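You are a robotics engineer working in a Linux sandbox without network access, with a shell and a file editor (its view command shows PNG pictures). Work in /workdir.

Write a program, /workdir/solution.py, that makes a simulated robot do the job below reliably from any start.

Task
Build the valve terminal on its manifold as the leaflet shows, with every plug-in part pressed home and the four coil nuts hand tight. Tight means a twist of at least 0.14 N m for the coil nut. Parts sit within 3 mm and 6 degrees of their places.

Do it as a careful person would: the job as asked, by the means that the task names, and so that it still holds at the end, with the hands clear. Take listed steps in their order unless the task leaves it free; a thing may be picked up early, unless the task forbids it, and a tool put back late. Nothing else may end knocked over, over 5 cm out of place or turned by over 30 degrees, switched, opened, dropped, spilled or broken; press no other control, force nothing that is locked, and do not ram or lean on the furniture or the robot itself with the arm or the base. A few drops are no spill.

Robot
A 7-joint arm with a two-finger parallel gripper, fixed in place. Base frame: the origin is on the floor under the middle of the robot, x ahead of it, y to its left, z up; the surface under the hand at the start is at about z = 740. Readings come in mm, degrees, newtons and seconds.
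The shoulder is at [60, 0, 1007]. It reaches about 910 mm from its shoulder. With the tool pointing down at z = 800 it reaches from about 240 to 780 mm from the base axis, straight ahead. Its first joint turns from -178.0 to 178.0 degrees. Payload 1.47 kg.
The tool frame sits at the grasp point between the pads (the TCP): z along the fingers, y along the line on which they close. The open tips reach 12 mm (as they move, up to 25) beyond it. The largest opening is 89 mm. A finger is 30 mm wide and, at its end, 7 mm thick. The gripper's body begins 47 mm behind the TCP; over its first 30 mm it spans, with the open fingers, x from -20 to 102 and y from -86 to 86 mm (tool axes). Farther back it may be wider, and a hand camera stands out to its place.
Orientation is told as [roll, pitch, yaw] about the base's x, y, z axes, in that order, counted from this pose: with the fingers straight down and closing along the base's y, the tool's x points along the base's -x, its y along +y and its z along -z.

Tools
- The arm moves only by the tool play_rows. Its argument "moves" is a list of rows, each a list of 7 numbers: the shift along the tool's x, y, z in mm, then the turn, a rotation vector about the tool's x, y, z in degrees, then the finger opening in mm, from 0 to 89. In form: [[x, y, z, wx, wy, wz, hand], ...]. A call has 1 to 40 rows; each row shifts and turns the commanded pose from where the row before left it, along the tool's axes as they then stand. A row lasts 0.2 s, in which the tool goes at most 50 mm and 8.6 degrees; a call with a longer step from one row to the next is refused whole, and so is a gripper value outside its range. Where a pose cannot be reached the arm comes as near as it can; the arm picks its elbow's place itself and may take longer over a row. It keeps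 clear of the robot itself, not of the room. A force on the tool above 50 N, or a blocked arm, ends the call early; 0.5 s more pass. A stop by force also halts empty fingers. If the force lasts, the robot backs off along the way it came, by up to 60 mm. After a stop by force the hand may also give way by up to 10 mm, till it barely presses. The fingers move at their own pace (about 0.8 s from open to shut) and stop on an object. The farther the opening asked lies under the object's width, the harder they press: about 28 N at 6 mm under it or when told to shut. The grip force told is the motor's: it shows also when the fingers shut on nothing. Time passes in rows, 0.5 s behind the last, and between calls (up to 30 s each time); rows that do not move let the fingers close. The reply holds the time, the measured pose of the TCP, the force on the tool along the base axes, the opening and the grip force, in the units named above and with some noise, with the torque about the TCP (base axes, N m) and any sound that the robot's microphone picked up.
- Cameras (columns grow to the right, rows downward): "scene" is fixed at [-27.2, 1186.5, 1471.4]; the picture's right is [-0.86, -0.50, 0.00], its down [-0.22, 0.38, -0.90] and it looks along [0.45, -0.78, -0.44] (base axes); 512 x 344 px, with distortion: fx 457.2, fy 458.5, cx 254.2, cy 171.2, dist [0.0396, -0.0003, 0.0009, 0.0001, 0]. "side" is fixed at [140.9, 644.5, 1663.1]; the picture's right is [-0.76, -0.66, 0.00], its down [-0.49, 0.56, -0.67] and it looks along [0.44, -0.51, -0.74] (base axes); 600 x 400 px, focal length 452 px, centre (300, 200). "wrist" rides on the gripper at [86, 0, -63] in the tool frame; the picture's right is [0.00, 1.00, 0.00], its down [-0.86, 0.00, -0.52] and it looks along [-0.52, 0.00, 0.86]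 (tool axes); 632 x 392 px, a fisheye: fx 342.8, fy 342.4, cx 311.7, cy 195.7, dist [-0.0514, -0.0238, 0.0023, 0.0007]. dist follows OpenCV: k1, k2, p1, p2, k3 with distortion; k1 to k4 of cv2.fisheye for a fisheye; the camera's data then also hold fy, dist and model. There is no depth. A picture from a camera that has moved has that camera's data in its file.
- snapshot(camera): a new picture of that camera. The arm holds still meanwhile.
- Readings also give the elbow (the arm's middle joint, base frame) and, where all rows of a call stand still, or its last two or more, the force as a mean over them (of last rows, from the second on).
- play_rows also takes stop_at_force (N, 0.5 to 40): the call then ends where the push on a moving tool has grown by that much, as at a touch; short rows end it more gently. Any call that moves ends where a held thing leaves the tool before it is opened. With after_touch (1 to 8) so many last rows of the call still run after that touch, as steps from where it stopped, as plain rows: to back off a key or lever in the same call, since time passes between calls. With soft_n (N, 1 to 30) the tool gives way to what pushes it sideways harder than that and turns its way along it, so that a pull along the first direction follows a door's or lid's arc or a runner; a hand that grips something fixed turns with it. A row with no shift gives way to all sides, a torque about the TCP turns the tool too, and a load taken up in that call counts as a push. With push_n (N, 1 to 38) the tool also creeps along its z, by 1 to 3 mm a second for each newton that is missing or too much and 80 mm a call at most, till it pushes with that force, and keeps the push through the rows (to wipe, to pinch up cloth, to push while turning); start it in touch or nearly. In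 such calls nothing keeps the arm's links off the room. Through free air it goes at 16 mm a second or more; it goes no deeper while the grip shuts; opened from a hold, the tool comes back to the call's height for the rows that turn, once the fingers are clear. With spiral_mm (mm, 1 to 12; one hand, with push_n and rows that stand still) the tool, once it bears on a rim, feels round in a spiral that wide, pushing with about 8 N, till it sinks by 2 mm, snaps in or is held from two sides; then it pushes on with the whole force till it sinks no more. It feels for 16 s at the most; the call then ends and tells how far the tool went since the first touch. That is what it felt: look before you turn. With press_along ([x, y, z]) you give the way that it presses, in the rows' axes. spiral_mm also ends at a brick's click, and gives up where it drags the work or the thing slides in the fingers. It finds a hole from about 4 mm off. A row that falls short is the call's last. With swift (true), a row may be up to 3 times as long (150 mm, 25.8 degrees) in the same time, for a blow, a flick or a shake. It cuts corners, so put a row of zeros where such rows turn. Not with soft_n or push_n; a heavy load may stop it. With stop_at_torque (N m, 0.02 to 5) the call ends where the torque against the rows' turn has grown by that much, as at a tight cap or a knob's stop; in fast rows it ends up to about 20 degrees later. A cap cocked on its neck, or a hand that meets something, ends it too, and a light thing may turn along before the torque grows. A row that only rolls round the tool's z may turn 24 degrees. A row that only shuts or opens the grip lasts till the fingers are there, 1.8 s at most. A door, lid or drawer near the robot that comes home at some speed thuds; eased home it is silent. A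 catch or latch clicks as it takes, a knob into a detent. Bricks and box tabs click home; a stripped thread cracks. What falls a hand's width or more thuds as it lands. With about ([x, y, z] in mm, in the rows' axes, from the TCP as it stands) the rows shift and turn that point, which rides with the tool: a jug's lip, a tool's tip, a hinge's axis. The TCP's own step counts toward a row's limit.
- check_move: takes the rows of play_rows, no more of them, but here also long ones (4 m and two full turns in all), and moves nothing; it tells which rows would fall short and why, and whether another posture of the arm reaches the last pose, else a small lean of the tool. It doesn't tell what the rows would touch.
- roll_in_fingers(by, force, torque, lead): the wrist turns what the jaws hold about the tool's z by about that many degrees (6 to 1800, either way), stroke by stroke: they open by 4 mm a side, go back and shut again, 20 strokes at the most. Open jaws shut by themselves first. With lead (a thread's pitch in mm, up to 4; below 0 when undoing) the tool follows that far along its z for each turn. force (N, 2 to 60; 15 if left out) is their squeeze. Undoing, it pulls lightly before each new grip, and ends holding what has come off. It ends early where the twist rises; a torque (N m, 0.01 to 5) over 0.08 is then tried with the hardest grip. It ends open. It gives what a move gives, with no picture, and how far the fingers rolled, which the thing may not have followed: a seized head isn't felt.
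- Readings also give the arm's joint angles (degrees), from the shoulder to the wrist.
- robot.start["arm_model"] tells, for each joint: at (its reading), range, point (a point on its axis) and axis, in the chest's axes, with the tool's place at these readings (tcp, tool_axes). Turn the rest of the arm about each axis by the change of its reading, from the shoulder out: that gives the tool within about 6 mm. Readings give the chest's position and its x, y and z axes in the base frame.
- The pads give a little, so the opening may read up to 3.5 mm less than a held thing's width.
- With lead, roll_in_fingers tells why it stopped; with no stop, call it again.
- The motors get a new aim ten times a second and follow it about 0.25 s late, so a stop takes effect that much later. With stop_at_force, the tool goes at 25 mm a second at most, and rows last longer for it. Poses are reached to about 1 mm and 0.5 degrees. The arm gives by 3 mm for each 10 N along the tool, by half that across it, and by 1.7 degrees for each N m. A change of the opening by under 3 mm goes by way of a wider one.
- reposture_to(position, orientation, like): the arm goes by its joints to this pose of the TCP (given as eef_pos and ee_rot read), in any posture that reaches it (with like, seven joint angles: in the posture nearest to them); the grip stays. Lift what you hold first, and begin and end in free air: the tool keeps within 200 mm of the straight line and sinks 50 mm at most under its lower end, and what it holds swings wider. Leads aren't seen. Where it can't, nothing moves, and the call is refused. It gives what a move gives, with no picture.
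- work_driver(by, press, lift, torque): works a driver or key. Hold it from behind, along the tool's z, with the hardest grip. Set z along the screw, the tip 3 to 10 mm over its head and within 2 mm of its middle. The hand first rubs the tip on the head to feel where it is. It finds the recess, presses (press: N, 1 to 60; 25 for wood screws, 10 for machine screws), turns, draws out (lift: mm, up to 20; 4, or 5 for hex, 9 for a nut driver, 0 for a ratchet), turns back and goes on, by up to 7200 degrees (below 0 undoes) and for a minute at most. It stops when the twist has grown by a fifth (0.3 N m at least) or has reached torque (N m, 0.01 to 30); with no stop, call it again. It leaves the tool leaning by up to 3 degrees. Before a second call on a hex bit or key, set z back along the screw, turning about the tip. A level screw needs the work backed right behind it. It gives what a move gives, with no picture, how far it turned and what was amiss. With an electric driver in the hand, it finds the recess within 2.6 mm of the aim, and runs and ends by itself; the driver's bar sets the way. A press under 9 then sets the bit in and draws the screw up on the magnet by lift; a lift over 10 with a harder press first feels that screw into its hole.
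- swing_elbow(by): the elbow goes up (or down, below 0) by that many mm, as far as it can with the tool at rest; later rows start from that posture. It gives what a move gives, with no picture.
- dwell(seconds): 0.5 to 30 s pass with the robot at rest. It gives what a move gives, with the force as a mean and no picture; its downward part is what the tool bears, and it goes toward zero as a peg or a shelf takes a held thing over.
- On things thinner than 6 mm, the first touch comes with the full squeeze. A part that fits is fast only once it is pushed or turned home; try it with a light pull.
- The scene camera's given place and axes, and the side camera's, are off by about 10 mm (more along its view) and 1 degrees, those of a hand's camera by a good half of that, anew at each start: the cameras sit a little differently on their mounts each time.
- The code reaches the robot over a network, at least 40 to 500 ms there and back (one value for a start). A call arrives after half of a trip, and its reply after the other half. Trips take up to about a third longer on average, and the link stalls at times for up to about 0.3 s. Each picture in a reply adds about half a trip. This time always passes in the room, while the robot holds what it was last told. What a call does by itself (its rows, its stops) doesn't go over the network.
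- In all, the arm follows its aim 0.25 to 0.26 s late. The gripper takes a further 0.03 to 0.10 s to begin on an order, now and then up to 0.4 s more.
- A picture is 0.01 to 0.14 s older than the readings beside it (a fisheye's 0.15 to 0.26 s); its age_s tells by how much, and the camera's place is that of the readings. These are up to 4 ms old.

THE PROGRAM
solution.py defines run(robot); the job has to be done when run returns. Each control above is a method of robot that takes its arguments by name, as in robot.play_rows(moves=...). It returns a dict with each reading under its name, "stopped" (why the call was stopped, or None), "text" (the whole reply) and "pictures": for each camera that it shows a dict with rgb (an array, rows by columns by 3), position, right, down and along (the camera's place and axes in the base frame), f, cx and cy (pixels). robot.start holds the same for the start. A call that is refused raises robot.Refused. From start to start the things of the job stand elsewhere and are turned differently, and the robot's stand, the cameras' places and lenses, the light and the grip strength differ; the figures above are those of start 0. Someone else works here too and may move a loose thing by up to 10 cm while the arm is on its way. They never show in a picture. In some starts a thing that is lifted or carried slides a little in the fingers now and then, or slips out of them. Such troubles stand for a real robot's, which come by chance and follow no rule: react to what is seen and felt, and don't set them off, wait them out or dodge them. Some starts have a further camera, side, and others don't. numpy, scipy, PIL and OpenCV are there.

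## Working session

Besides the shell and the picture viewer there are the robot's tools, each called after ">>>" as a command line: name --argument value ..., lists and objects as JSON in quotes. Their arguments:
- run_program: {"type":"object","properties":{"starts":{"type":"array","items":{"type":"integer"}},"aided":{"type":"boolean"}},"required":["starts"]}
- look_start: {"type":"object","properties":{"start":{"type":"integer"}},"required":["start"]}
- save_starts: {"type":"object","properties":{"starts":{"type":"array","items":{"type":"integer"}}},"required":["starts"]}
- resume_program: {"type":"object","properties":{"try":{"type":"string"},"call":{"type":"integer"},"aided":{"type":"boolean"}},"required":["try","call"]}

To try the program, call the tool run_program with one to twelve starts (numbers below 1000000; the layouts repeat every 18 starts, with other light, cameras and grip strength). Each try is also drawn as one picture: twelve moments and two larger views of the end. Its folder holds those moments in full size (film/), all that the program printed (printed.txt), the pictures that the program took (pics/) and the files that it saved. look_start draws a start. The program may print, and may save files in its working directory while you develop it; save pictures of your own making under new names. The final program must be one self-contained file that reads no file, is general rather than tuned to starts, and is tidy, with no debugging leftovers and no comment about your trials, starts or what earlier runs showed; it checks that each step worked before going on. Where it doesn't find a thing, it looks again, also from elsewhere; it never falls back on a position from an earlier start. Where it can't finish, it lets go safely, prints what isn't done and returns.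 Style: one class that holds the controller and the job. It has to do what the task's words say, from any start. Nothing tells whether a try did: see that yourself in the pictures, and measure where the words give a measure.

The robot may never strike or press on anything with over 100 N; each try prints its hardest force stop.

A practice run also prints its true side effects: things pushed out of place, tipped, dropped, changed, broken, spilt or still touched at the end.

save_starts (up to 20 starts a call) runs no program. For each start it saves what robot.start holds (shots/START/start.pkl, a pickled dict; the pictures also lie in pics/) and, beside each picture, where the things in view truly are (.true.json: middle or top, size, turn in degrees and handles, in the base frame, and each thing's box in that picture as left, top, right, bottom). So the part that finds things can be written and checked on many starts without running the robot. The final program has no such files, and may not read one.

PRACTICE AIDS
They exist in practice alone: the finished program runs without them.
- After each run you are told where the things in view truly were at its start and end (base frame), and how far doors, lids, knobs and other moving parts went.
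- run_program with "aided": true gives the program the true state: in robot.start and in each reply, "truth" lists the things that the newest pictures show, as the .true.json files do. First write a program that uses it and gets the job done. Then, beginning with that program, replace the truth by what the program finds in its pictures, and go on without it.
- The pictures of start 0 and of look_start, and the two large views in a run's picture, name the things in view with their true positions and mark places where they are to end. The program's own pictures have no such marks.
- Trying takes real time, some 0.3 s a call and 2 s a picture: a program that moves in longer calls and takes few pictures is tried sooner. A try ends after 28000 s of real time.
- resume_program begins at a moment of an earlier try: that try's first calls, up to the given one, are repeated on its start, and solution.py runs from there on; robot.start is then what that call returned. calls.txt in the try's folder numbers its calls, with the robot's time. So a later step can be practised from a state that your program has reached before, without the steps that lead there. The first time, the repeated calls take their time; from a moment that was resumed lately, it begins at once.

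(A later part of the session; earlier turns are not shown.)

View /workdir/v/m.png

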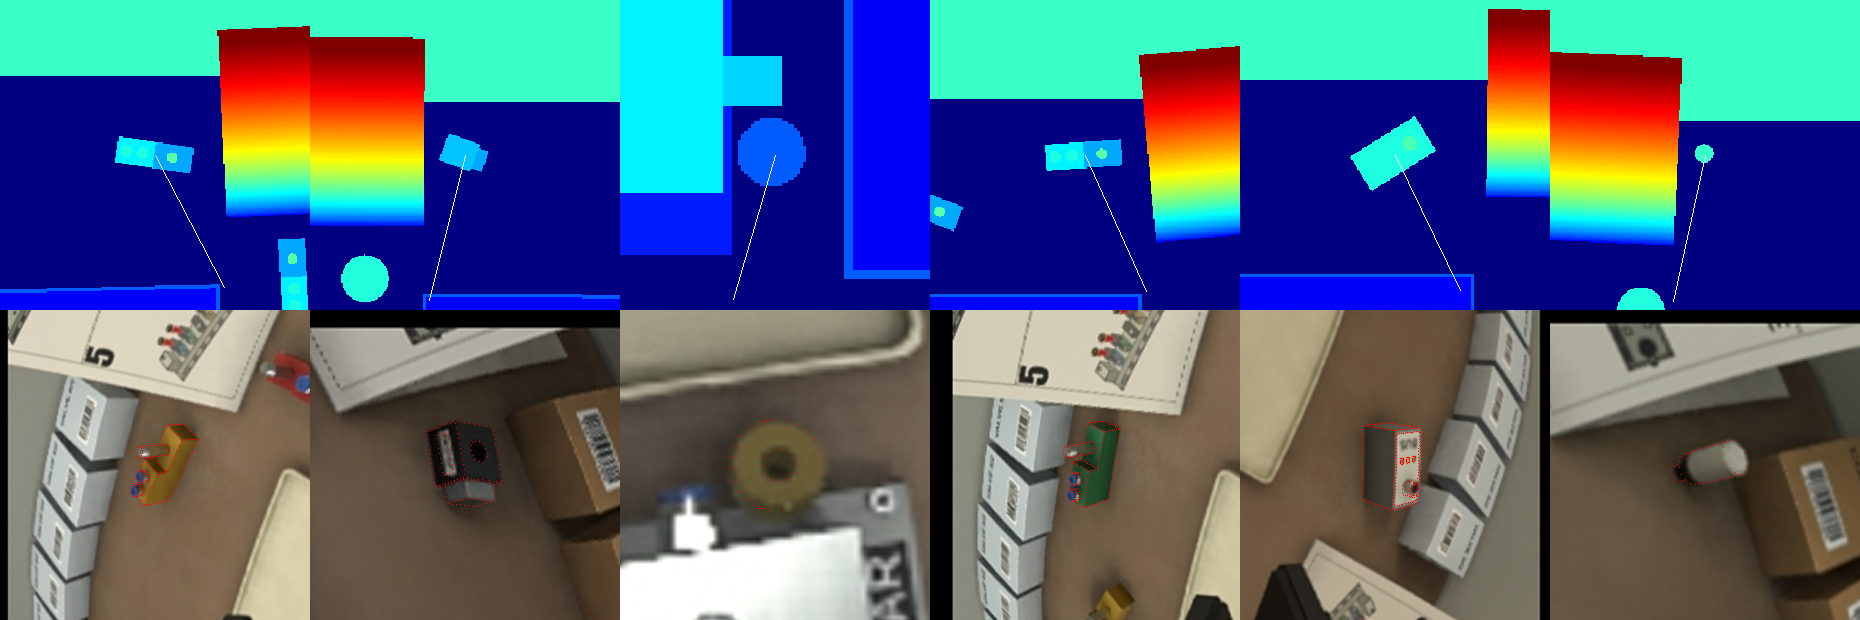

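```bash
cd /workdir && ls -la && wc -l core.py find.py plan.py t5.py od.py ex.py && cat core.py
```

```text
total 15628
drwxr-xr-x  9 agent agent     4096 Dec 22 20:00 .
drwxr-xr-x 22 root  root      4096 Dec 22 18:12 ..
drwxr-xr-x  2 agent agent     4096 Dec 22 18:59 __pycache__
-rw-r--r--  1 agent agent      931 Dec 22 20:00 a.txt
-rw-r--r--  1 agent agent      879 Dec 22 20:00 b.txt
-rw-r--r--  1 agent agent     1397 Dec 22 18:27 ba0.py
-rw-r--r--  1 agent agent      176 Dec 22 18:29 cal0.npy
-rw-r--r--  1 agent agent      176 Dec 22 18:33 cal0b.npy
-rw-r--r--  1 agent agent     5954 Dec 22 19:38 cal2.pkl
-rw-r--r--  1 agent agent     3002 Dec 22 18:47 cal_all.pkl
-rw-r--r--  1 agent agent      880 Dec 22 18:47 calall.py
-rw-r--r--  1 agent agent     1757 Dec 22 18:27 cam.py
-rw-r--r--  1 agent agent      525 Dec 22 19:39 col1.py
-rw-r--r--  1 agent agent     2243 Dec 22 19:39 col2.py
-rw-r--r--  1 agent agent     1244 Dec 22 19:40 col3.py
-rw-r--r--  1 agent agent     1149 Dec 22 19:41 col4.py
-rw-r--r--  1 agent agent     1766 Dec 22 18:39 collect_proto.py
-rw-r--r--  1 agent agent 15739608 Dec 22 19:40 cols.npy
-rw-r--r--  1 agent agent    20127 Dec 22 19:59 core.py
drwxr-xr-x  2 agent agent     4096 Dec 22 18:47 data
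-rw-r--r--  1 agent agent     2361 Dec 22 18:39 dev.py
-rw-r--r--  1 agent agent     4472 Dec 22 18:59 ex.py
-rw-r--r--  1 agent agent     6631 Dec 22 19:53 find.py
-rw-r--r--  1 agent agent     2157 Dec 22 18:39 findman_proto.py
-rw-r--r--  1 agent agent     1562 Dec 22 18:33 fitman.py
-rw-r--r--  1 agent agent     2089 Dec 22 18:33 fitparts.py
-rw-r--r--  1 agent agent     9696 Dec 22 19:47 fix.pkl
-rw-r--r--  1 agent agent     6832 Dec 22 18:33 geo.py
-rw-r--r--  1 agent agent      894 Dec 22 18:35 man_rough.pkl
-rw-r--r--  1 agent agent      797 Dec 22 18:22 mont.py
-rw-r--r--  1 agent agent      947 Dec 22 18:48 mosaic.py
-rw-r--r--  1 agent agent     2281 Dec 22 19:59 od.py
drwxr-xr-x  2 agent agent     4096 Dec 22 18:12 pics
-rw-r--r--  1 agent agent     8866 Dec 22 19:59 plan.py
drwxr-xr-x 35 agent agent     4096 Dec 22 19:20 runs
drwxr-xr-x 20 agent agent     4096 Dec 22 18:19 shots
-rw-r--r--  1 agent agent     1176 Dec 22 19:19 solution.py
drwxr-xr-x  3 agent agent     4096 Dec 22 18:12 start0
-rw-r--r--  1 agent agent      714 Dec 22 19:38 t1.py
-rw-r--r--  1 agent agent     1107 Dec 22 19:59 t10.py
-rw-r--r--  1 agent agent     1119 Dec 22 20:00 t11.py
-rw-r--r--  1 agent agent     1137 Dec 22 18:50 t2.py
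-rw-r--r--  1 agent agent      664 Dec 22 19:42 t3.py
-rw-r--r--  1 agent agent     1226 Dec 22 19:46 t4.py
-rw-r--r--  1 agent agent     6274 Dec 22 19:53 t5.py
-rw-r--r--  1 agent agent      793 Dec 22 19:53 t6.py
-rw-r--r--  1 agent agent      709 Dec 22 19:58 t7.py
-rw-r--r--  1 agent agent      752 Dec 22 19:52 t8.py
-rw-r--r--  1 agent agent      806 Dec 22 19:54 t9.py
drwxr-xr-x  2 agent agent     4096 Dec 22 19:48 v
  392 core.py
  121 find.py
  165 plan.py
   90 t5.py
   36 od.py
   63 ex.py
  867 total
"""Builds the valve terminal: bus module and plate, valves, coils, nuts, gauge and silencers.

Lengths are in mm, angles in degrees, poses are 4 x 4 matrices in the base frame.  All things are
found by matching solid models to pictures of the hand camera, which is calibrated on the manifold.
"""
import functools
import itertools
from types import SimpleNamespace

import cv2
import numpy as np
from numpy.linalg import inv, norm
from scipy.spatial.transform import Rotation

cv2.setNumThreads(1)

# ---------------------------------------------------------------- poses

AHEAD, LEFT, UP = np.eye(3)
DOWN = np.diag([-1.0, 1.0, -1.0])  # axes of the tool when it points straight down


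def turn(vector):
    return Rotation.from_rotvec(vector, degrees=True).as_matrix()


def turn_of(matrix):
    return Rotation.from_matrix(matrix[..., :3, :3]).as_rotvec(degrees=True)


def pose_of(axes=np.eye(3), place=(0, 0, 0)):
    axes, place = np.asarray(axes), np.asarray(place)
    pose = np.zeros(np.broadcast_shapes(axes.shape[:-2], place.shape[:-1]) + (4, 4))
    pose[..., :3, :3], pose[..., :3, 3], pose[..., 3, 3] = axes, place, 1
    return pose


def shifted(pose, shift):
    return pose_of(pose[..., :3, :3], pose[..., :3, 3] + shift)


def apply(pose, points):
    """Points (n, 3) under one pose or a stack of poses."""
    return points @ np.swapaxes(pose[..., :3, :3], -1, -2) + pose[..., None, :3, 3]


def unit(vector):
    return vector / (norm(vector, axis=-1, keepdims=True) + 1e-12)


def angle(a, b):
    return np.degrees(np.arccos(np.clip((unit(a) * unit(b)).sum(-1), -1, 1)))


def turn_between(a, b):
    """The shortest turn, as a vector, that takes direction a to direction b."""
    return unit(np.cross(a, b)) * angle(a, b)[..., None]


def grid(*axes):
    return np.stack(np.meshgrid(*axes, indexing="ij"), -1).reshape(-1, len(axes)).astype(float)


# ---------------------------------------------------------------- solid models

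PAINTS = ("table", "tray", "grey", "white", "black", "brass", "blue", "green", "yellow", "red", "shade", "shiny")


def block(x0, x1, y0, y1, z0, z1, paint="black"):
    return [(x0, y0), (x1, y0), (x1, y1), (x0, y1)], z0, z1, paint


def rod(x, y, radius, z0, z1, paint="black"):
    sides = 24 if radius > 10 else 14
    around = np.arange(sides) * 2 * np.pi / sides
    return (x, y) + radius * (1 + 3.3 / sides**2) * np.c_[np.cos(around), np.sin(around)], z0, z1, paint


def scatter(count):
    """Evenly spread points in the unit square."""
    return (0.5 + np.arange(round(count))[:, None] * [0.7548777, 0.5698403]) % 1


SIGHTS = np.array([turn(360 * around * UP) @ (np.sqrt(high * (1 - high)) * 2, 0, 2 * high - 1)
                   for around, high in zip(np.arange(600) * 0.618034, np.linspace(0, 1, 600))])  # all directions


def make_solid(prisms):
    """A union of convex prisms, each given by its bounding planes."""
    planes, firsts, corners = [], [], []
    for outline, z0, z1, _ in prisms:
        low = np.c_[outline, np.full(len(outline), z0)]
        outward = unit(np.cross(np.roll(low, -1, 0) - low, UP))
        firsts.append(len(planes))
        planes += [*np.c_[outward, (outward * low).sum(1)], (0, 0, 1, z1), (0, 0, -1, -z0)]
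        corners += [*low, *(low + (z1 - z0) * UP)]
    corners = np.array(corners)
    middle = (corners.min(0) + corners.max(0)) / 2
    return SimpleNamespace(prisms=prisms, planes=np.array(planes), firsts=np.array(firsts), corners=corners, middle=middle,
                           radius=norm(corners - middle, axis=1).max())


def make_shape(prisms, skin_step=4.0, edge_step=2.5, **more):
    """A solid with sample points on its painted skin and along its edges."""
    shape, skin, edges = SimpleNamespace(**vars(make_solid(prisms)), **more), [], []
    for outline, z0, z1, paint in prisms:
        low = np.c_[outline, np.full(len(outline), z0)]
        sides, rise = np.roll(low, -1, 0) - low, (z1 - z0) * UP
        lengths, outward = norm(sides, axis=1), unit(np.cross(sides, UP))
        for along, high in scatter(lengths.sum() * (z1 - z0) / skin_step**2):
            at = np.interp(along * lengths.sum(), np.r_[0, lengths.cumsum()], np.arange(len(low) + 1))
            i = int(at)
            skin.append((*(low[i] + sides[i] * (at - i) + rise * high), *outward[i], PAINTS.index(paint)))
        size = np.ptp(low, axis=0)[:2]
        spots = low.min(0)[:2] + scatter(size.prod() / skin_step**2) * size
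        spots = spots[(spots @ outward[:, :2].T < (outward * low).sum(1)).all(1)]
        skin += [(*spot, z, 0, 0, side, PAINTS.index(paint)) for z, side in ((z0, -1), (z1, 1)) for spot in spots]
        for i, corner in enumerate(low):
            lines = [(corner + rise, sides[i], outward[i], UP, 0)]
            if z1 - z0 > 0.5:
                lines += [(corner, sides[i], outward[i], -UP, 0), (corner, rise, outward[i - 1], outward[i], len(low) > 4)]
            for start, run, a, b, smooth in lines:
                count = max(1, round(norm(run) / edge_step))
                edges += [(*(start + run * (k + 0.5) / count), *unit(run), *a, *b, smooth) for k in range(count)]
    skin, edges = np.array(skin), np.array(edges)
    skin = skin[~inside(shape, skin[:, :3] + 0.05 * skin[:, 3:6])]
    shape.skin, shape.paints = skin[:, :3], skin[:, 6].astype(int)
    shape.shows = (SIGHTS @ skin[:, 3:6].T).clip(0) * skin_step**2  # the area that each skin point shows to each sight
    if skin_step < 5:
        shape.shows *= [first_hit(shape, skin[:, :3] + 0.1 * skin[:, 3:6], sight[None]) == np.inf for sight in SIGHTS]
    at, a, b = edges[:, :3], 0.05 * edges[:, 6:9], 0.05 * edges[:, 9:12]
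    past_a, past_b, beyond = inside(shape, at + a - b), inside(shape, at + b - a), inside(shape, at + a + b)
    shape.edges = edges[(~past_a & ~past_b) | ((past_a ^ past_b) & beyond)]
    return shape


def inside(shape, points):
    outside = points @ shape.planes[:, :3].T > shape.planes[:, 3]
    return ~np.logical_or.reduceat(outside, shape.firsts, axis=-1).all(-1)


def first_hit(shape, origins, rays):
    """How many ray lengths ahead each ray first lies within the shape (inf: never)."""
    planes = shape.planes.astype(np.float32)
    slope = np.float32(rays) @ planes[:, :3].T + np.float32(1e-12)
    reach = (planes[:, 3] - np.float32(origins) @ planes[:, :3].T) / slope
    enter = np.maximum.reduceat(np.where(slope < 0, reach, 0), shape.firsts, axis=-1).clip(0)
    leave = np.minimum.reduceat(np.where(slope > 0, reach, np.inf), shape.firsts, axis=-1)
    return np.where(enter < leave, enter, np.inf).min(-1)


def hidden_by(things, points, eye):
    hidden = np.zeros(len(points), bool)
    for thing in things:
        centre = apply(thing.pose, thing.shape.middle)[0] - eye
        near = norm(np.cross(unit(points - eye), centre), axis=1) < thing.shape.radius
        if near.any():
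            back = inv(thing.pose)
            own, own_eye = apply(back, points[near]), apply(back, eye)
            hidden[near] |= first_hit(thing.shape, own_eye, own - own_eye) < 0.99
    return hidden


def part_shape(prisms, grips, rests, skin_step=4.0, round_part=False):
    """grips: (closing axis, point, width) in the part's frame; rests: the directions that may point up."""
    return make_shape(prisms, skin_step, grips=grips, rests=[unit(np.array(up, float)) for up in rests], round=round_part)


BOX_RESTS = (UP, LEFT, -LEFT, AHEAD, -AHEAD, -UP)


def valve_shape(colour):
    fittings = [rod(x, 0, r, z0, z1, paint) for x in (-24, -10) for r, z0, z1, paint in ((4.6, 34, 38.5, colour), (5, 38.5, 42, "blue"))]
    return part_shape([block(-32, 32, -11, 11, 0, 22, colour), block(-32, 0, -11, 11, 22, 34, colour), block(-32.1, -32, -10, 10, 9, 21, "shiny"),
                       rod(15, 0, 4.4, 22, 55, "shiny"), rod(15, 0, 4.4, 55, 55.1, "grey"), *fittings],
                      [(LEFT, (-2, 0, 15), 22), (AHEAD, (0, 0, 12), 64)], (UP, LEFT, -LEFT, AHEAD, -AHEAD))


# Each part's frame has its origin at the foot and, once built in, the manifold's axes.
PARTS = {
    "bus module": part_shape(
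        [block(-32, 32, -17, 17, 0, 42, "grey"), block(-29, 29, -15, 15, 42, 42.2, "white"), rod(16, 0, 6, 42.2, 52, "grey"),
         rod(16, 0, 4.5, 52, 52.2), *[rod(-7, y, 2.5, 42.2, 42.4, led) for y, led in ((8, "green"), (0, "yellow"), (-8, "red"))]],
        [(LEFT, (0, 0, 25), 34), (AHEAD, (0, 0, 22), 64)], BOX_RESTS[:5]),
    "blanking plate": part_shape(
        [block(-32, 32, -11, 11, 0, 20), ([(-26.5, 0), (-11, -7.5), (-11, 7.5)], 20, 20.2, "white")],
        [(LEFT, (0, 0, 12), 22), (AHEAD, (0, 0, 11), 64)], BOX_RESTS, 3.2),
    **{colour + " valve": valve_shape(colour) for colour in ("blue", "green", "yellow", "red")},
    "coil": part_shape(
        [block(-14, 14, -12, 12, 0, 26), block(14, 23, -9, 9, 4, 22, "grey"), rod(0, 0, 5.3, -0.2, 26.2),
         block(-10, 10, -12.2, 12.2, 8.5, 17.5, "grey")],
        [(LEFT, (0, 0, 14), 24), (AHEAD, (4.5, 0, 13), 37)], BOX_RESTS[:5], 3.0),
    "nut": part_shape([rod(0, 0, 11, 0, 12, "brass"), rod(0, 0, 4, -0.2, 12.2, "brass")],
                      [(LEFT, (0, 0, 6), 22)], (UP, AHEAD), 2.2, True),
    "gauge": part_shape([rod(0, 0, 5, 0, 11, "brass"), rod(0, 0, 8, 11, 25, "brass"), rod(0, 0, 19.8, 25, 43),
                         rod(0, 0, 18, 43, 43.4, "white")],
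                        [(LEFT, (0, 0, 34), 40)], (UP, AHEAD, (0.86, 0, 0.51), -UP), 3.5, True),
    "silencer": part_shape([rod(0, 0, 4, 0, 11.5), rod(0, 0, 7.7, 11.5, 18), rod(0, 0, 7.9, 18, 47.5, "white")],
                           [(LEFT, (0, 0, 32), 16)], (UP, AHEAD, -UP), 2.5, True),
}

# The manifold's frame: origin on the bench under station 3, x away from the labels, y toward BUS.
DECK = 34
STATIONS = {1: 92, 2: 46, 3: 0, 4: -46, 5: -92}
PINS = [(21, 141)] + [(16, y) for y in STATIONS.values()]
LABELS = [(141, 17), (-135, 15.9), (-173, 15.9)] + [(y, 9.8) for y in STATIONS.values()]
MANIFOLD = make_shape(
    [block(-36, 36, -196, 161, 6, DECK, "grey"), block(-55.6, 44.6, -198.4, 170.5, 0, 6, "grey"),
     *[rod(side * x, y, 3.4 - side / 2, DECK, DECK + 7, "brass") for x, y in PINS for side in (-1, 1)],
     *[block(-52.8, -39.1, y - half, y + half, 6, 6.2) for y, half in LABELS]], 10, 4)
MANIFOLD_OUTLINE = make_solid([block(-36, 36, -196, 161, 0, DECK), block(-56, 45, -199, 171, 0, 6), block(-8, 8, -215, -196, 0, 29)])
PIN_ROWS = make_solid([block(side * x - 5, side * x + 5, y - 5, y + 5, DECK, DECK + 7) for x, y in PINS for side in (-1, 1)])
CARTONS = make_solid([block(328, 440, -620, 620, 0, 48)])
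WALLS = make_solid([block(435, 520, -840, 800, 0, 400), block(-400, 520, -840, -755, 0, 400)])
BEYOND_BENCH = make_solid([block(-9000, 9000, *sides, -1, 0) for sides in ((-9000, -615), (592, 9000))]
                          + [block(*sides, -9000, 9000, -1, 0) for sides in ((-9000, -343), (400, 9000))])
LEAFLET = make_shape([block(0, 297, -210, 210, -2, 0, "white")], 16, 10)
LEAFLET_OUTLINE = make_solid([block(-4, 305, -218, 218, -8, 3)])


def tray_shape(half, *extra):
    rims = [block(x - 1.5, x + 1.5, -half, half, 4, 12, "tray") for x in (-114, 114)]
    rims += [block(-115.5, 115.5, y - 1.5, y + 1.5, 4, 12, "tray") for y in (1.5 - half, half - 1.5)]
    return make_shape([block(-115.5, 115.5, -half, half, 0, 4, "tray"), *rims, *extra], 10, 8)


TRAYS = (tray_shape(109), tray_shape(121, block(58.5, 95.5, -88, 97, 4, 20, "tray")))

# ---------------------------------------------------------------- the hand

CAMERA = pose_of([[0, -0.856, -0.517], [1, 0, 0], [0, -0.517, 0.856]], (86.06, 0, -63))
FINGER_STEPS = ((0, 19, 7.5), (19, 38, 14), (38, 48, 22), (48, 72, 35))  # from, to (behind the tip), thickness


def tip_depth(opening):
    """How far the finger tips reach beyond the TCP."""
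    return np.sqrt(55**2 - (opening / 2 - 8.9) ** 2) - 30.04


def finger_blocks(opening):
    tip, half = tip_depth(opening), opening / 2
    return [block(-15, 15, *sorted((side * half, side * (half + thick))), tip - far, tip - near)
            for side in (-1, 1) for near, far, thick in FINGER_STEPS]


# ---------------------------------------------------------------- pictures


def project(view, points):
    local = (points - view.pose[:3, 3]) @ view.pose[:3, :3]
    off_axis = np.hypot(local[..., 0], local[..., 1]) + 1e-9
    theta = np.arctan2(off_axis, local[..., 2]).clip(0, 1.3)
    bent = theta * np.polyval(view.lens, theta**2)
    return local[..., :2] * (bent / off_axis)[..., None] * view.focal + view.centre


def slopes(view, points):
    """Pixels moved for each mm along the base axes: (..., 2, 3)."""
    return np.stack([project(view, points + step) - project(view, points - step) for step in np.eye(3) / 2], -1)


def pixels(image, spots):
    """Flat indices of the nearest pixels; what lies outside lands on the picture's border."""
    height, width = image.shape[-2:]
    return (spots[..., 1] + 0.5).clip(0, height - 1).astype(int) * width + (spots[..., 0] + 0.5).clip(0, width - 1).astype(int)


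def make_view(picture, tool, opening, mount):
    """A picture taken with the hand at pose `tool`; mount is the camera's true pose in its nominal one."""
    view = SimpleNamespace(rgb=np.asarray(picture["rgb"], np.uint8), told=tool @ CAMERA,
                           focal=np.array([picture["f"], picture["fy"]]), centre=np.array([picture["cx"], picture["cy"]]),
                           lens=np.r_[picture["dist"][3::-1], 1], tool=tool, opening=opening)
    view.pose = view.told @ mount
    view.free = free_pixels(view)
    return view


def free_pixels(view):
    """The pixels that show the scene rather than the fingers or the lens's rim."""
    height, width = view.rgb.shape[:2]
    free = np.zeros((height, width), np.uint8)
    cv2.circle(free, tuple(view.centre.astype(int).tolist()), 318, 1, -1)
    free[:3] = free[-3:] = free[:, :3] = free[:, -3:] = 0
    for outline, z0, z1, _ in finger_blocks(view.opening):
        (x0, y0), _, (x1, y1), _ = outline
        points = grid(np.linspace(x0 - 1.5, x1 + 1.5, 3), (y0 - 1.5, y1 + 1.5), (z0 - 1.5, z1 + 1.5))
        spots = project(view, apply(view.tool, points))
        cv2.fillConvexPoly(free, cv2.convexHull(spots.round().astype(np.int32)), 0)
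    return free.astype(bool)


def in_sight(view, points):
    return view.free.ravel()[pixels(view.free, project(view, points))]


def colour_features(rgb):
    """Brightness and two hues, all logarithmic."""
    logs = np.log(rgb + np.float32(8))
    return np.stack([logs.mean(-1), logs[..., 0] - logs[..., 1], logs[..., 2] - logs[..., 1]], -1)


# ---------------------------------------------------------------- fitting models to edges


def visible_edges(shape, pose, view, others):
    """Points on the edges that the view shows, in the base frame, and the edges' directions."""
    eye = apply(inv(pose), view.pose[:3, 3])[0]
    at, run, a, b, smooth = np.split(shape.edges, [3, 6, 9, 12], 1)
    sees_a, sees_b = ((eye - at) * a).sum(1) > 0, ((eye - at) * b).sum(1) > 0
    keep = np.where(smooth[:, 0] > 0, sees_a ^ sees_b, sees_a | sees_b) & in_sight(view, apply(pose, at))
    lifted = (at + 0.08 * (a * sees_a[:, None] + b * sees_b[:, None]))[keep]
    keep[keep] = first_hit(shape, lifted, eye - lifted) > 1
    keep[keep] = ~hidden_by(others, apply(pose, at[keep]), view.pose[:3, 3])
    return apply(pose, at[keep]), run[keep] @ pose[:3, :3].T


def nearest_steps(view, spots, across, reach):
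    """Offset and strength of the likeliest colour step on a line through each spot."""
    offsets = np.arange(-reach - 1.5, reach + 1.6, 0.5)
    lines = spots[:, None] + offsets[:, None] * across[:, None]
    profile = sum(cv2.remap(view.rgb, np.float32(lines + side * across[:, None, ::-1] * (1, -1)), None, cv2.INTER_LINEAR).astype(np.float32)
                  for side in (-1, 0, 1))
    profile = np.log(profile / 3 + 25)
    profile = (profile[:, 2:] + profile[:, 1:-1] + profile[:, :-2]) / 3
    step, offsets = norm(profile[:, 2:] - profile[:, :-2], axis=2) / np.sqrt(3), offsets[3:-3]
    before, here, after = step[:, :-2], step[:, 1:-1], step[:, 2:]
    peaks = here * ((here >= before) & (here >= after))
    best = np.arange(len(spots)), np.argmax(np.sqrt(peaks) * np.exp(-0.5 * (offsets / reach) ** 2), 1)
    fine = ((before - after) / np.minimum(before - 2 * here + after, -1e-6))[best].clip(-1, 1)
    return offsets[best[1]] + fine / 4, peaks[best]


def fit_edges(shape, pose, views, slack, reaches=(4, 3, 2, 2), others=(), axes=np.eye(3), mount=None):
    """Moves a pose till the shape's edges lie on the pictures' edges.

    slack: how far the shape may shift along and turn about the given axes.  With a mount, the
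    camera's mount is fitted as well.  Gives the pose, the share of edges that were met, and the mount.
    """
    stiffness = np.r_[slack, [1e-4] * 6 if mount is None else [15, 15, 15, 2, 2, 2]] ** -2.0
    total, met = np.zeros(12), 0.0
    for reach in reaches:
        centre, rows = apply(pose, shape.middle)[0], []
        for view in views:
            at, run = visible_edges(shape, pose, view, others)
            if len(at):
                slope = slopes(view, at)
                across = unit(np.einsum("nij,nj->ni", slope, run)[:, ::-1] * (1, -1))
                offset, strength = nearest_steps(view, project(view, at), across, reach)
                pull, eye_axes = np.einsum("ni,nij->nj", across, slope), view.pose[:3, :3]
                rows.append(np.c_[pull @ axes, np.radians(np.cross(at - centre, pull)) @ axes, -pull @ eye_axes,
                                  -np.radians(np.cross(at - view.pose[:3, 3], pull)) @ eye_axes,
                                  offset, ((strength - 0.015) / 0.1).clip(0, 1)])
        if not rows:
            break
        rows, change = np.vstack(rows), np.zeros(12)
        effect, offset, trust = rows[:, :12], rows[:, 12], rows[:, 13]
        for scale in (1, 0.5, 0.3, 0.25, 0.25):
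            weighted = effect.T * trust / (1 + ((offset - effect @ change) / (scale * reach)) ** 2)
            change = np.linalg.solve(weighted @ effect + np.diag(stiffness), weighted @ offset - stiffness * total)
        total += change
        met = np.mean((abs(offset - effect @ change) < 1) & (trust > 0.15))
        pose = nudged(shape, pose, change[:6], axes)
        if mount is not None:
            mount = mount @ pose_of(turn(change[9:]), change[6:9])
            for view in views:
                view.pose = view.told @ mount
    return pose, met, mount


def find_manifold(view, bench):
    """Rough pose of the manifold and how sure it is, by its grey body, dark labels and brass pins."""
    light, redness, blueness = np.moveaxis(colour_features(view.rgb), -1, 0)
    dark = (cv2.GaussianBlur(light, (0, 0), 8) - light).clip(-0.3, 0.3)
    brassy = cv2.morphologyEx(redness - blueness, cv2.MORPH_TOPHAT, np.ones((15, 15))).clip(0, 0.5)
    x, y = np.meshgrid(np.arange(-70, 60, 2), np.arange(-210, 180, 2), indexing="ij")
    body = (abs(x) < 36) & (y > -196) & (y < 161) | (x < 0) & (x > -62) & (y > -198) & (y < 170)
    labels = sum((abs(x + 46) < 7) & (abs(y - at) < half) for at, half in LABELS)[:16]
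    pins = sum(np.exp(-((abs(x) - px) ** 2 + (y - py) ** 2) / 32) for px, py in PINS)
    cues = (redness.clip(-0.05, 0.2), DECK, -1.0 * body), (dark, 6, labels), (brassy, DECK + 4, pins)
    area = grid(np.arange(-250, 250, 2), np.arange(-550, 550, 2), [0]).reshape(250, 550, 3)
    grain = np.random.default_rng(0).normal(0, 0.01, area.shape[:2])
    best = -1, None
    for yaw in range(-24, 25, 2):
        floor, match = area @ turn(yaw * UP).T + (580, 0, bench), 0
        for image, height, template in cues:
            flat = cv2.remap(image, np.float32(project(view, floor + height * UP)), None, cv2.INTER_LINEAR,
                             borderValue=float(np.median(image)))
            match = match + cv2.matchTemplate(np.float32(flat + grain), np.float32(template), cv2.TM_CCOEFF_NORMED)[:251 - len(x)]
        i, j = np.unravel_index(match.argmax(), match.shape)
        if match[i, j] > best[0]:
            best = match[i, j], pose_of(turn(yaw * UP), floor[i + 35, j + 105])
    return best
```

```bash
cd /workdir && cat find.py && cat t5.py
```

```text
# ---------------------------------------------------------------- colours

BENCH_RGB = np.array([120, 100, 78])  # pictures are balanced so that the bench has this colour
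# paint, weight, then mean and spread of brightness, and mean, trend with brightness and spread of both hues
COLOURS = (
    ("table", 4.0, 4.70, 0.16, 0.161, -0.06, 0.016, -0.216, 0.10, 0.024),
    ("table", 1.0, 4.30, 0.25, 0.190, -0.06, 0.022, -0.265, 0.10, 0.035),
    ("tray", 2.0, 5.20, 0.13, 0.027, -0.01, 0.009, -0.170, 0.06, 0.014),
    ("shade", 0.6, 4.80, 0.30, 0.045, -0.05, 0.016, -0.225, 0.13, 0.028),
    ("grey", 1.0, 4.40, 0.30, 0.004, -0.07, 0.022, -0.100, 0.09, 0.030),
    ("white", 0.7, 5.00, 0.28, 0.022, -0.05, 0.016, -0.120, 0.09, 0.020),
    ("white", 0.4, 5.38, 0.18, -0.018, 0.00, 0.016, -0.055, 0.02, 0.024),
    ("black", 1.0, 3.30, 0.36, 0.055, -0.03, 0.050, -0.125, 0.02, 0.070),
    ("black", 0.6, 3.98, 0.17, -0.012, 0.00, 0.020, -0.026, 0.01, 0.024),
    ("brass", 0.5, 4.00, 0.30, 0.220, -0.16, 0.030, -0.630, 0.25, 0.090),
    ("brass", 0.5, 4.80, 0.32, 0.116, -0.03, 0.020, -0.500, 0.07, 0.055),
    ("brass", 0.1, 5.40, 0.20, 0.060, -0.20, 0.040, -0.330, 0.30, 0.080),
    ("blue", 1.0, 4.17, 0.45, -0.360, -0.10, 0.115, 0.380, 0.10, 0.095),
    ("green", 1.0, 4.05, 0.45, -0.520, -0.03, 0.150, -0.420, 0.19, 0.065),
    ("yellow", 1.0, 4.30, 0.40, 0.235, -0.10, 0.030, -0.940, 0.35, 0.115),
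    ("red", 1.0, 4.00, 0.45, 0.830, -0.17, 0.160, -0.190, 0.18, 0.065),
)
ALIKE = (("grey", "white", 45), ("grey", "black", 45), ("brass", "yellow", 45), ("white", "shade", 60), ("tray", "shade", 100))


def paint_shares(rgb):
    """For each paint and pixel, how likely the pixel shows that paint."""
    light, redness, blueness = np.moveaxis(colour_features(rgb), -1, 0)
    shares = np.zeros((len(PAINTS), *light.shape), np.float32)
    for paint, weight, mean, spread, red, red_trend, red_spread, blue, blue_trend, blue_spread in COLOURS:
        step = light - mean
        off = (step / spread) ** 2 + ((redness - red - red_trend * step) / red_spread) ** 2
        off += ((blueness - blue - blue_trend * step) / blue_spread) ** 2
        shares[PAINTS.index(paint)] += weight / (spread * red_spread * blue_spread) / (1 + off / 5) ** 4
    return shares / shares.sum(0)


def rate_paints(view, balance, clutter):
    """Rates each pixel for each paint, from -40 (another paint) to 60 (this one); 0 tells nothing.

    clutter: (thing, paints) pairs; where the thing shows, these paints are no sign of a part.
    """
    shares = paint_shares(cv2.GaussianBlur(view.rgb * balance, (3, 3), 0.6))
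    rates = 100 * shares - 40
    for *pair, likeness in ALIKE:
        for own, other in itertools.permutations(map(PAINTS.index, pair)):
            rates[own] += likeness * shares[other]
    rates[:, view.rgb.max(-1) >= 250] = -40 * (np.array(PAINTS) == "black")[:, None]
    rates[PAINTS.index("shiny")] = 0
    view.rates = (rates * view.free).astype(np.int8)
    rays = rays_of(view, grid(np.arange(1, view.free.shape[0], 3), np.arange(1, view.free.shape[1], 3))[:, ::-1])
    for thing, paints in clutter:
        back = inv(thing.pose)
        shown = first_hit(thing.shape, apply(back, view.pose[:3, 3]), rays @ back[:3, :3].T) < np.inf
        shown = cv2.resize(np.uint8(shown).reshape((view.free.shape[0] + 1) // 3, -1), view.free.shape[::-1])
        shown = cv2.dilate(shown, np.ones((5, 5))) > 0
        for paint in map(PAINTS.index, paints):
            view.rates[paint][shown] = view.rates[paint][shown].clip(None, 0)


def rays_of(view, spots):
    flat = (spots - view.centre) / view.focal
    angles = np.linspace(0, 1.3, 80)
    theta = np.interp(norm(flat, axis=1), angles * np.polyval(view.lens, angles**2), angles)
    return np.c_[unit(flat) * np.sin(theta)[:, None], np.cos(theta)] @ view.pose[:3, :3].T


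def skin_rates(shape, poses, view, every=1):
    """For each pose and skin point: the rate of its paint at its pixel, and the area that it shows."""
    sight = np.einsum("mji,mj->mi", poses[:, :3, :3], view.pose[:3, 3] - poses[:, :3, 3]) - shape.middle
    spots = pixels(view.free, project(view, apply(poses, shape.skin[::every])))
    return view.rates.reshape(len(PAINTS), -1)[shape.paints[::every], spots], shape.shows[(sight @ SIGHTS.T).argmax(1), ::every]


def paint_score(shape, poses, views, every=1):
    """How much of the shape's skin, less what speaks against it, the pictures show at each pose."""
    return sum(np.multiply(*skin_rates(shape, poses, view, every)).sum(1) for view in views) * every / 100 / len(views)


def agreement(thing, views, others=()):
    """The mean rate of a thing's skin and the share of it in sight; what other things explain is left out."""
    total = shown = whole = 1e-9
    for view in views:
        (rates,), (areas,) = skin_rates(thing.shape, thing.pose[None], view)
        eye = view.pose[:3, 3]
        rates = rates * ~hidden_by(others, eye + 2 * (apply(thing.pose, thing.shape.skin) - eye), eye)
        total, shown, whole = total + areas @ rates, shown + areas @ (rates != 0), whole + areas.sum()
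    return total / shown, shown / whole


def climb(shape, pose, views, spread, rounds=8, axes=np.eye(3), every=1):
    """Improves a pose's paint score by trying ever smaller shifts along and turns about the given axes."""
    steps = np.random.default_rng(0).normal(size=(rounds, 18, 6)) * spread
    for shrink, half in zip(np.geomspace(1, 0.2, rounds), steps):
        tries = np.r_[half, -half] * shrink
        order = np.argsort(-paint_score(shape, nudged(shape, pose, tries, axes), views, every))
        pose = nudged(shape, pose, np.array([0.4, 0.27, 0.18, 0.1, 0.05]) @ tries[order[:5]], axes)
    return pose


def nudged(shape, pose, steps, axes):
    """The pose shifted along the axes and turned about them, through the shape's middle."""
    centre, twist = apply(pose, shape.middle)[0], turn(steps[..., 3:] @ axes.T)
    return pose_of(twist, centre + steps[..., :3] @ axes.T - twist @ centre) @ pose


def resting(shape, axes, place):
    """The pose with these axes whose middle is over the place and whose lowest point is at its height."""
    lowest = (axes[..., 2, :] @ shape.corners.T).min(-1)
    return pose_of(axes, place - (axes @ shape.middle) * (1, 1, 0) - lowest[..., None] * UP)


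def lying_axes(shape):
    """The ways in which a part can lie on a level surface."""
    ways = []
    for up in shape.rests:
        yaws = np.arange(0, 1 if shape.round and abs(up[2]) > 0.99 else 360, 20)
        ways += list(turn(yaws[:, None] * UP) @ turn(turn_between(up + 1e-6 * LEFT, UP)))
    return np.array(ways)
from od import *
import sys
from scipy import ndimage
T=lambda shape,pose,kind='':SimpleNamespace(shape=shape,pose=pose,kind=kind)
COUNT={k:1 for k in PARTS}; COUNT.update(coil=4,nut=4,silencer=2)
def scene(i,names=SURV):
    man,vs=layout(i,names); gain,(lf,t0,t1)=pickle.load(open('fix.pkl','rb'))[i]
    cl=[(T(MANIFOLD_OUTLINE,man),('grey','white','black','tray')),(T(PIN_ROWS,man),('brass','yellow')),(T(BEYOND_BENCH,man),PAINTS),(T(CARTONS,man),PAINTS),(T(LEAFLET_OUTLINE,lf),PAINTS)]
    for v in vs: rate_paints(v,gain,cl)
    return man,vs,[T(MANIFOLD_OUTLINE,man),T(LEAFLET_OUTLINE,lf),T(TRAYS[0],t0),T(TRAYS[1],t1)]
def ground(fix,man,pts):
    top=np.c_[pts[:,:2],np.full(len(pts),man[2,3]+100)]; d=np.full(len(pts),100.)
    for f in fix:
        b=inv(f.pose); d=np.minimum(d,first_hit(f.shape,apply(b,top),-b[None,:3,2]))
    return top-d[:,None]*UP
def facing_views(vs,p,fix,n=8):
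    ok=[v for v in vs if in_sight(v,p+grid((-12,12),(-12,12),[0])).all() and not hidden_by(fix[:2],p[None],v.pose[:3,3])[0]]
    return sorted(ok,key=lambda v:norm(v.pose[:3,3]-p))[:n]
LEVEL=(4,4,.01,.01,.01,8)
def settle(shape,pose,views,others,floor_of):
    up=max(shape.rests,key=lambda u:pose[2,:3]@u); axes=turn(turn_between(pose[:3,:3]@up,UP))@pose[:3,:3]
    if shape.round and abs(up[2])<.99:
        a=pose[:3,2]; want=unit(a*(1,1,0))*np.sqrt(1-up[2]**2)+up[2]*UP; axes=turn(turn_between(a,want))@pose[:3,:3]
    flat=resting(shape,axes,floor_of(apply(pose,shape.middle))[0])
    flat=climb(shape,flat,views,(1.5,1.5,0,0,0,4),5,every=2)
    flat,met,_=fit_edges(shape,flat,views,LEVEL,(3,2,2),others)
    under=floor_of(apply(flat,shape.middle+(shape.corners-shape.middle)*1.15),0)[:,2]
    if len(views)<2 or np.ptp(under)<2: return flat,met
    free=climb(shape,flat,views,(2,2,2,7,7,4),8,every=2)
    free,met2,_=fit_edges(shape,free,views,(4,4,4,12,12,12),(3,3,2,2),others)
    return (free,met2) if met2>met+0.05 and norm(turn_of(free@inv(flat)))<35 else (flat,met)
def search(man,vs,fix,kinds):
    xs,ys=np.arange(-290,330,4),np.arange(-580,580,4); fl=[fix[0]]+fix[2:]
    floor=ground(fl,man,apply(man,grid(xs,ys,[0])))
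    floor[:,2]=cv2.erode(floor[:,2].reshape(len(xs),-1),np.ones((3,3))).ravel()
    floor_of=lambda p,e=1:np.c_[p[:,:2],[ground(fl,man,p+grid((-3,3),(-3,3),[0]))[:,2].min()]] if e else ground(fl,man,p)
    spots=[(v,pixels(v.free,project(v,floor+h*UP)),norm(floor-v.pose[:3,3],axis=1)<520) for v in vs for h in (8,20)]
    cnt=np.maximum(sum(v.free.ravel()[at]*near for v,at,near in spots),3)
    found=[]
    for kind in kinds:
        shape=PARTS[kind]; own=np.flatnonzero(np.bincount(shape.paints,minlength=11)[:10]>0.1*len(shape.paints))
        e=sum(v.rates[own].max(0).ravel()[at]*np.float32(near) for v,at,near in spots)/cnt
        e=cv2.GaussianBlur(np.float32(e).reshape(len(xs),-1),(0,0),shape.radius/16).ravel()
        peaks=np.flatnonzero((e==cv2.dilate(e.reshape(len(xs),-1),np.ones((7,7))).ravel())&(e>-12))
        axes=lying_axes(shape); cands=[]
        for k in peaks[np.argsort(-e[peaks])][:COUNT[kind]+12]:
            views=facing_views(vs,floor[k]+14*UP,fix)
            if len(views)<2: continue
            off=grid((-1,0,1),(-1,0,1),[0])*shape.radius/5
            poses=resting(shape,np.repeat(axes,9,0),floor[k]+np.tile(off,(len(axes),1)))
            sc=paint_score(shape,poses,views[:4],5).reshape(-1,9); best=sc.max(1)
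            if best.max()<=0: continue
            picks=[best[:18].argmax() if not shape.round else 0]
            for a in np.argsort(-best):
                if len(picks)<4 and best[a]>0.6*best.max() and all(unlike(shape,axes[a],axes[b]) for b in picks): picks.append(a)
            for a in picks:
                p=climb(shape,poses[a*9+sc[a].argmax()],views,(4,4,0,0,0,7),7,every=3)
                t=T(shape,p,kind); t.score=paint_score(shape,p[None],views)[0]*(1.15 if p[2,2]>.99 else 1); t.views=views; found.append(t)
    found.sort(key=lambda t:-t.score); out=[]
    def meets(t,u): return inside(u.shape,apply(inv(u.pose)@t.pose,t.shape.middle+(t.shape.skin[::5]-t.shape.middle)*.7)).mean()>0.1
    for t in found:
        if any(meets(t,u) for u in out): continue
        ag=agreement(t,t.views,out)
        if ag[0]<12 or ag[1]<0.15: continue
        rivals=[u for u in found if u.score>0.75*t.score and meets(u,t) and not hasattr(u,'met')][:5]
        if not rivals: continue
        for u in rivals:
            u.pose,u.met=settle(u.shape,u.pose,t.views,fix[:1]+out,floor_of); u.sc=paint_score(u.shape,u.pose[None],t.views)[0]; u.val=u.sc*u.met*(1.3 if u.pose[2,2]>.9 else 1)
        u=max(rivals,key=lambda u:u.val); u.ag=agreement(u,u.views,out)
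        if u.met>0.5 and u.ag[0]>12: out.append(u)
    out.sort(key=lambda u:-u.val*u.ag[1]); keep=[];rej=[]
    for u in out: (keep if sum(w.kind==u.kind for w in keep)<COUNT[u.kind] else rej).append(u)
    return keep,rej
def unlike(shape,a,b): return angle(a[:,2],b[:,2])>50 or not shape.round and angle(a[:,0],b[:,0])>50
if __name__=='__main__':
  R={}
  for i in map(int,sys.argv[1:]):
    man,vs,fix=scene(i); t0=time.time(); out,rej=search(man,vs,fix,PARTS); tr=fulltruth(vs); d=lambda t:(t.kind[:6],round(t.sc),round(t.ag[0]),round(100*t.met))
    print('==',i,len(out),round(time.time()-t0,1),'rej',[d(t) for t in rej if t.ag[0]>8],'weak',[d(t) for t in out if t.ag[0]<22 or t.met<.6])
    for u in tr:
        if not any(t.kind==u.kind and norm(apply(t.pose,t.shape.middle)[0]-u.centre)<10 for t in out):
            v=facing_views(vs,u.centre,fix); print('  MISS',u.kind,apply(inv(man),u.centre)[0].round(),u.tilt,len(v),np.round(agreement(u,v),1) if v else '')
    for t in out:
        c=apply(t.pose,t.shape.middle)[0]; cs=[u for u in tr if u.kind==t.kind]; tilt=angle(t.pose[:3,2],UP)
        if not cs:
            if tilt>1: print('  ',d(t),apply(inv(man),c)[0].round(),round(tilt))
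            continue
        u=min(cs,key=lambda u:norm(u.centre-c)); dy=0 if t.shape.round else (np.degrees(np.arctan2(t.pose[1,0],t.pose[0,0]))-u.yaw+180)%360-180
        if norm((c-u.centre))>1.8 or abs(dy)>3 or abs(tilt-u.tilt)>4: print('  ',d(t),apply(inv(man),c)[0].round(),(c-u.centre).round(1),round(dy),round(tilt),u.tilt,len(t.views))
    pickle.dump([(t.kind,t.pose) for t in out],open(f'v/found{i}.pkl','wb'))
```

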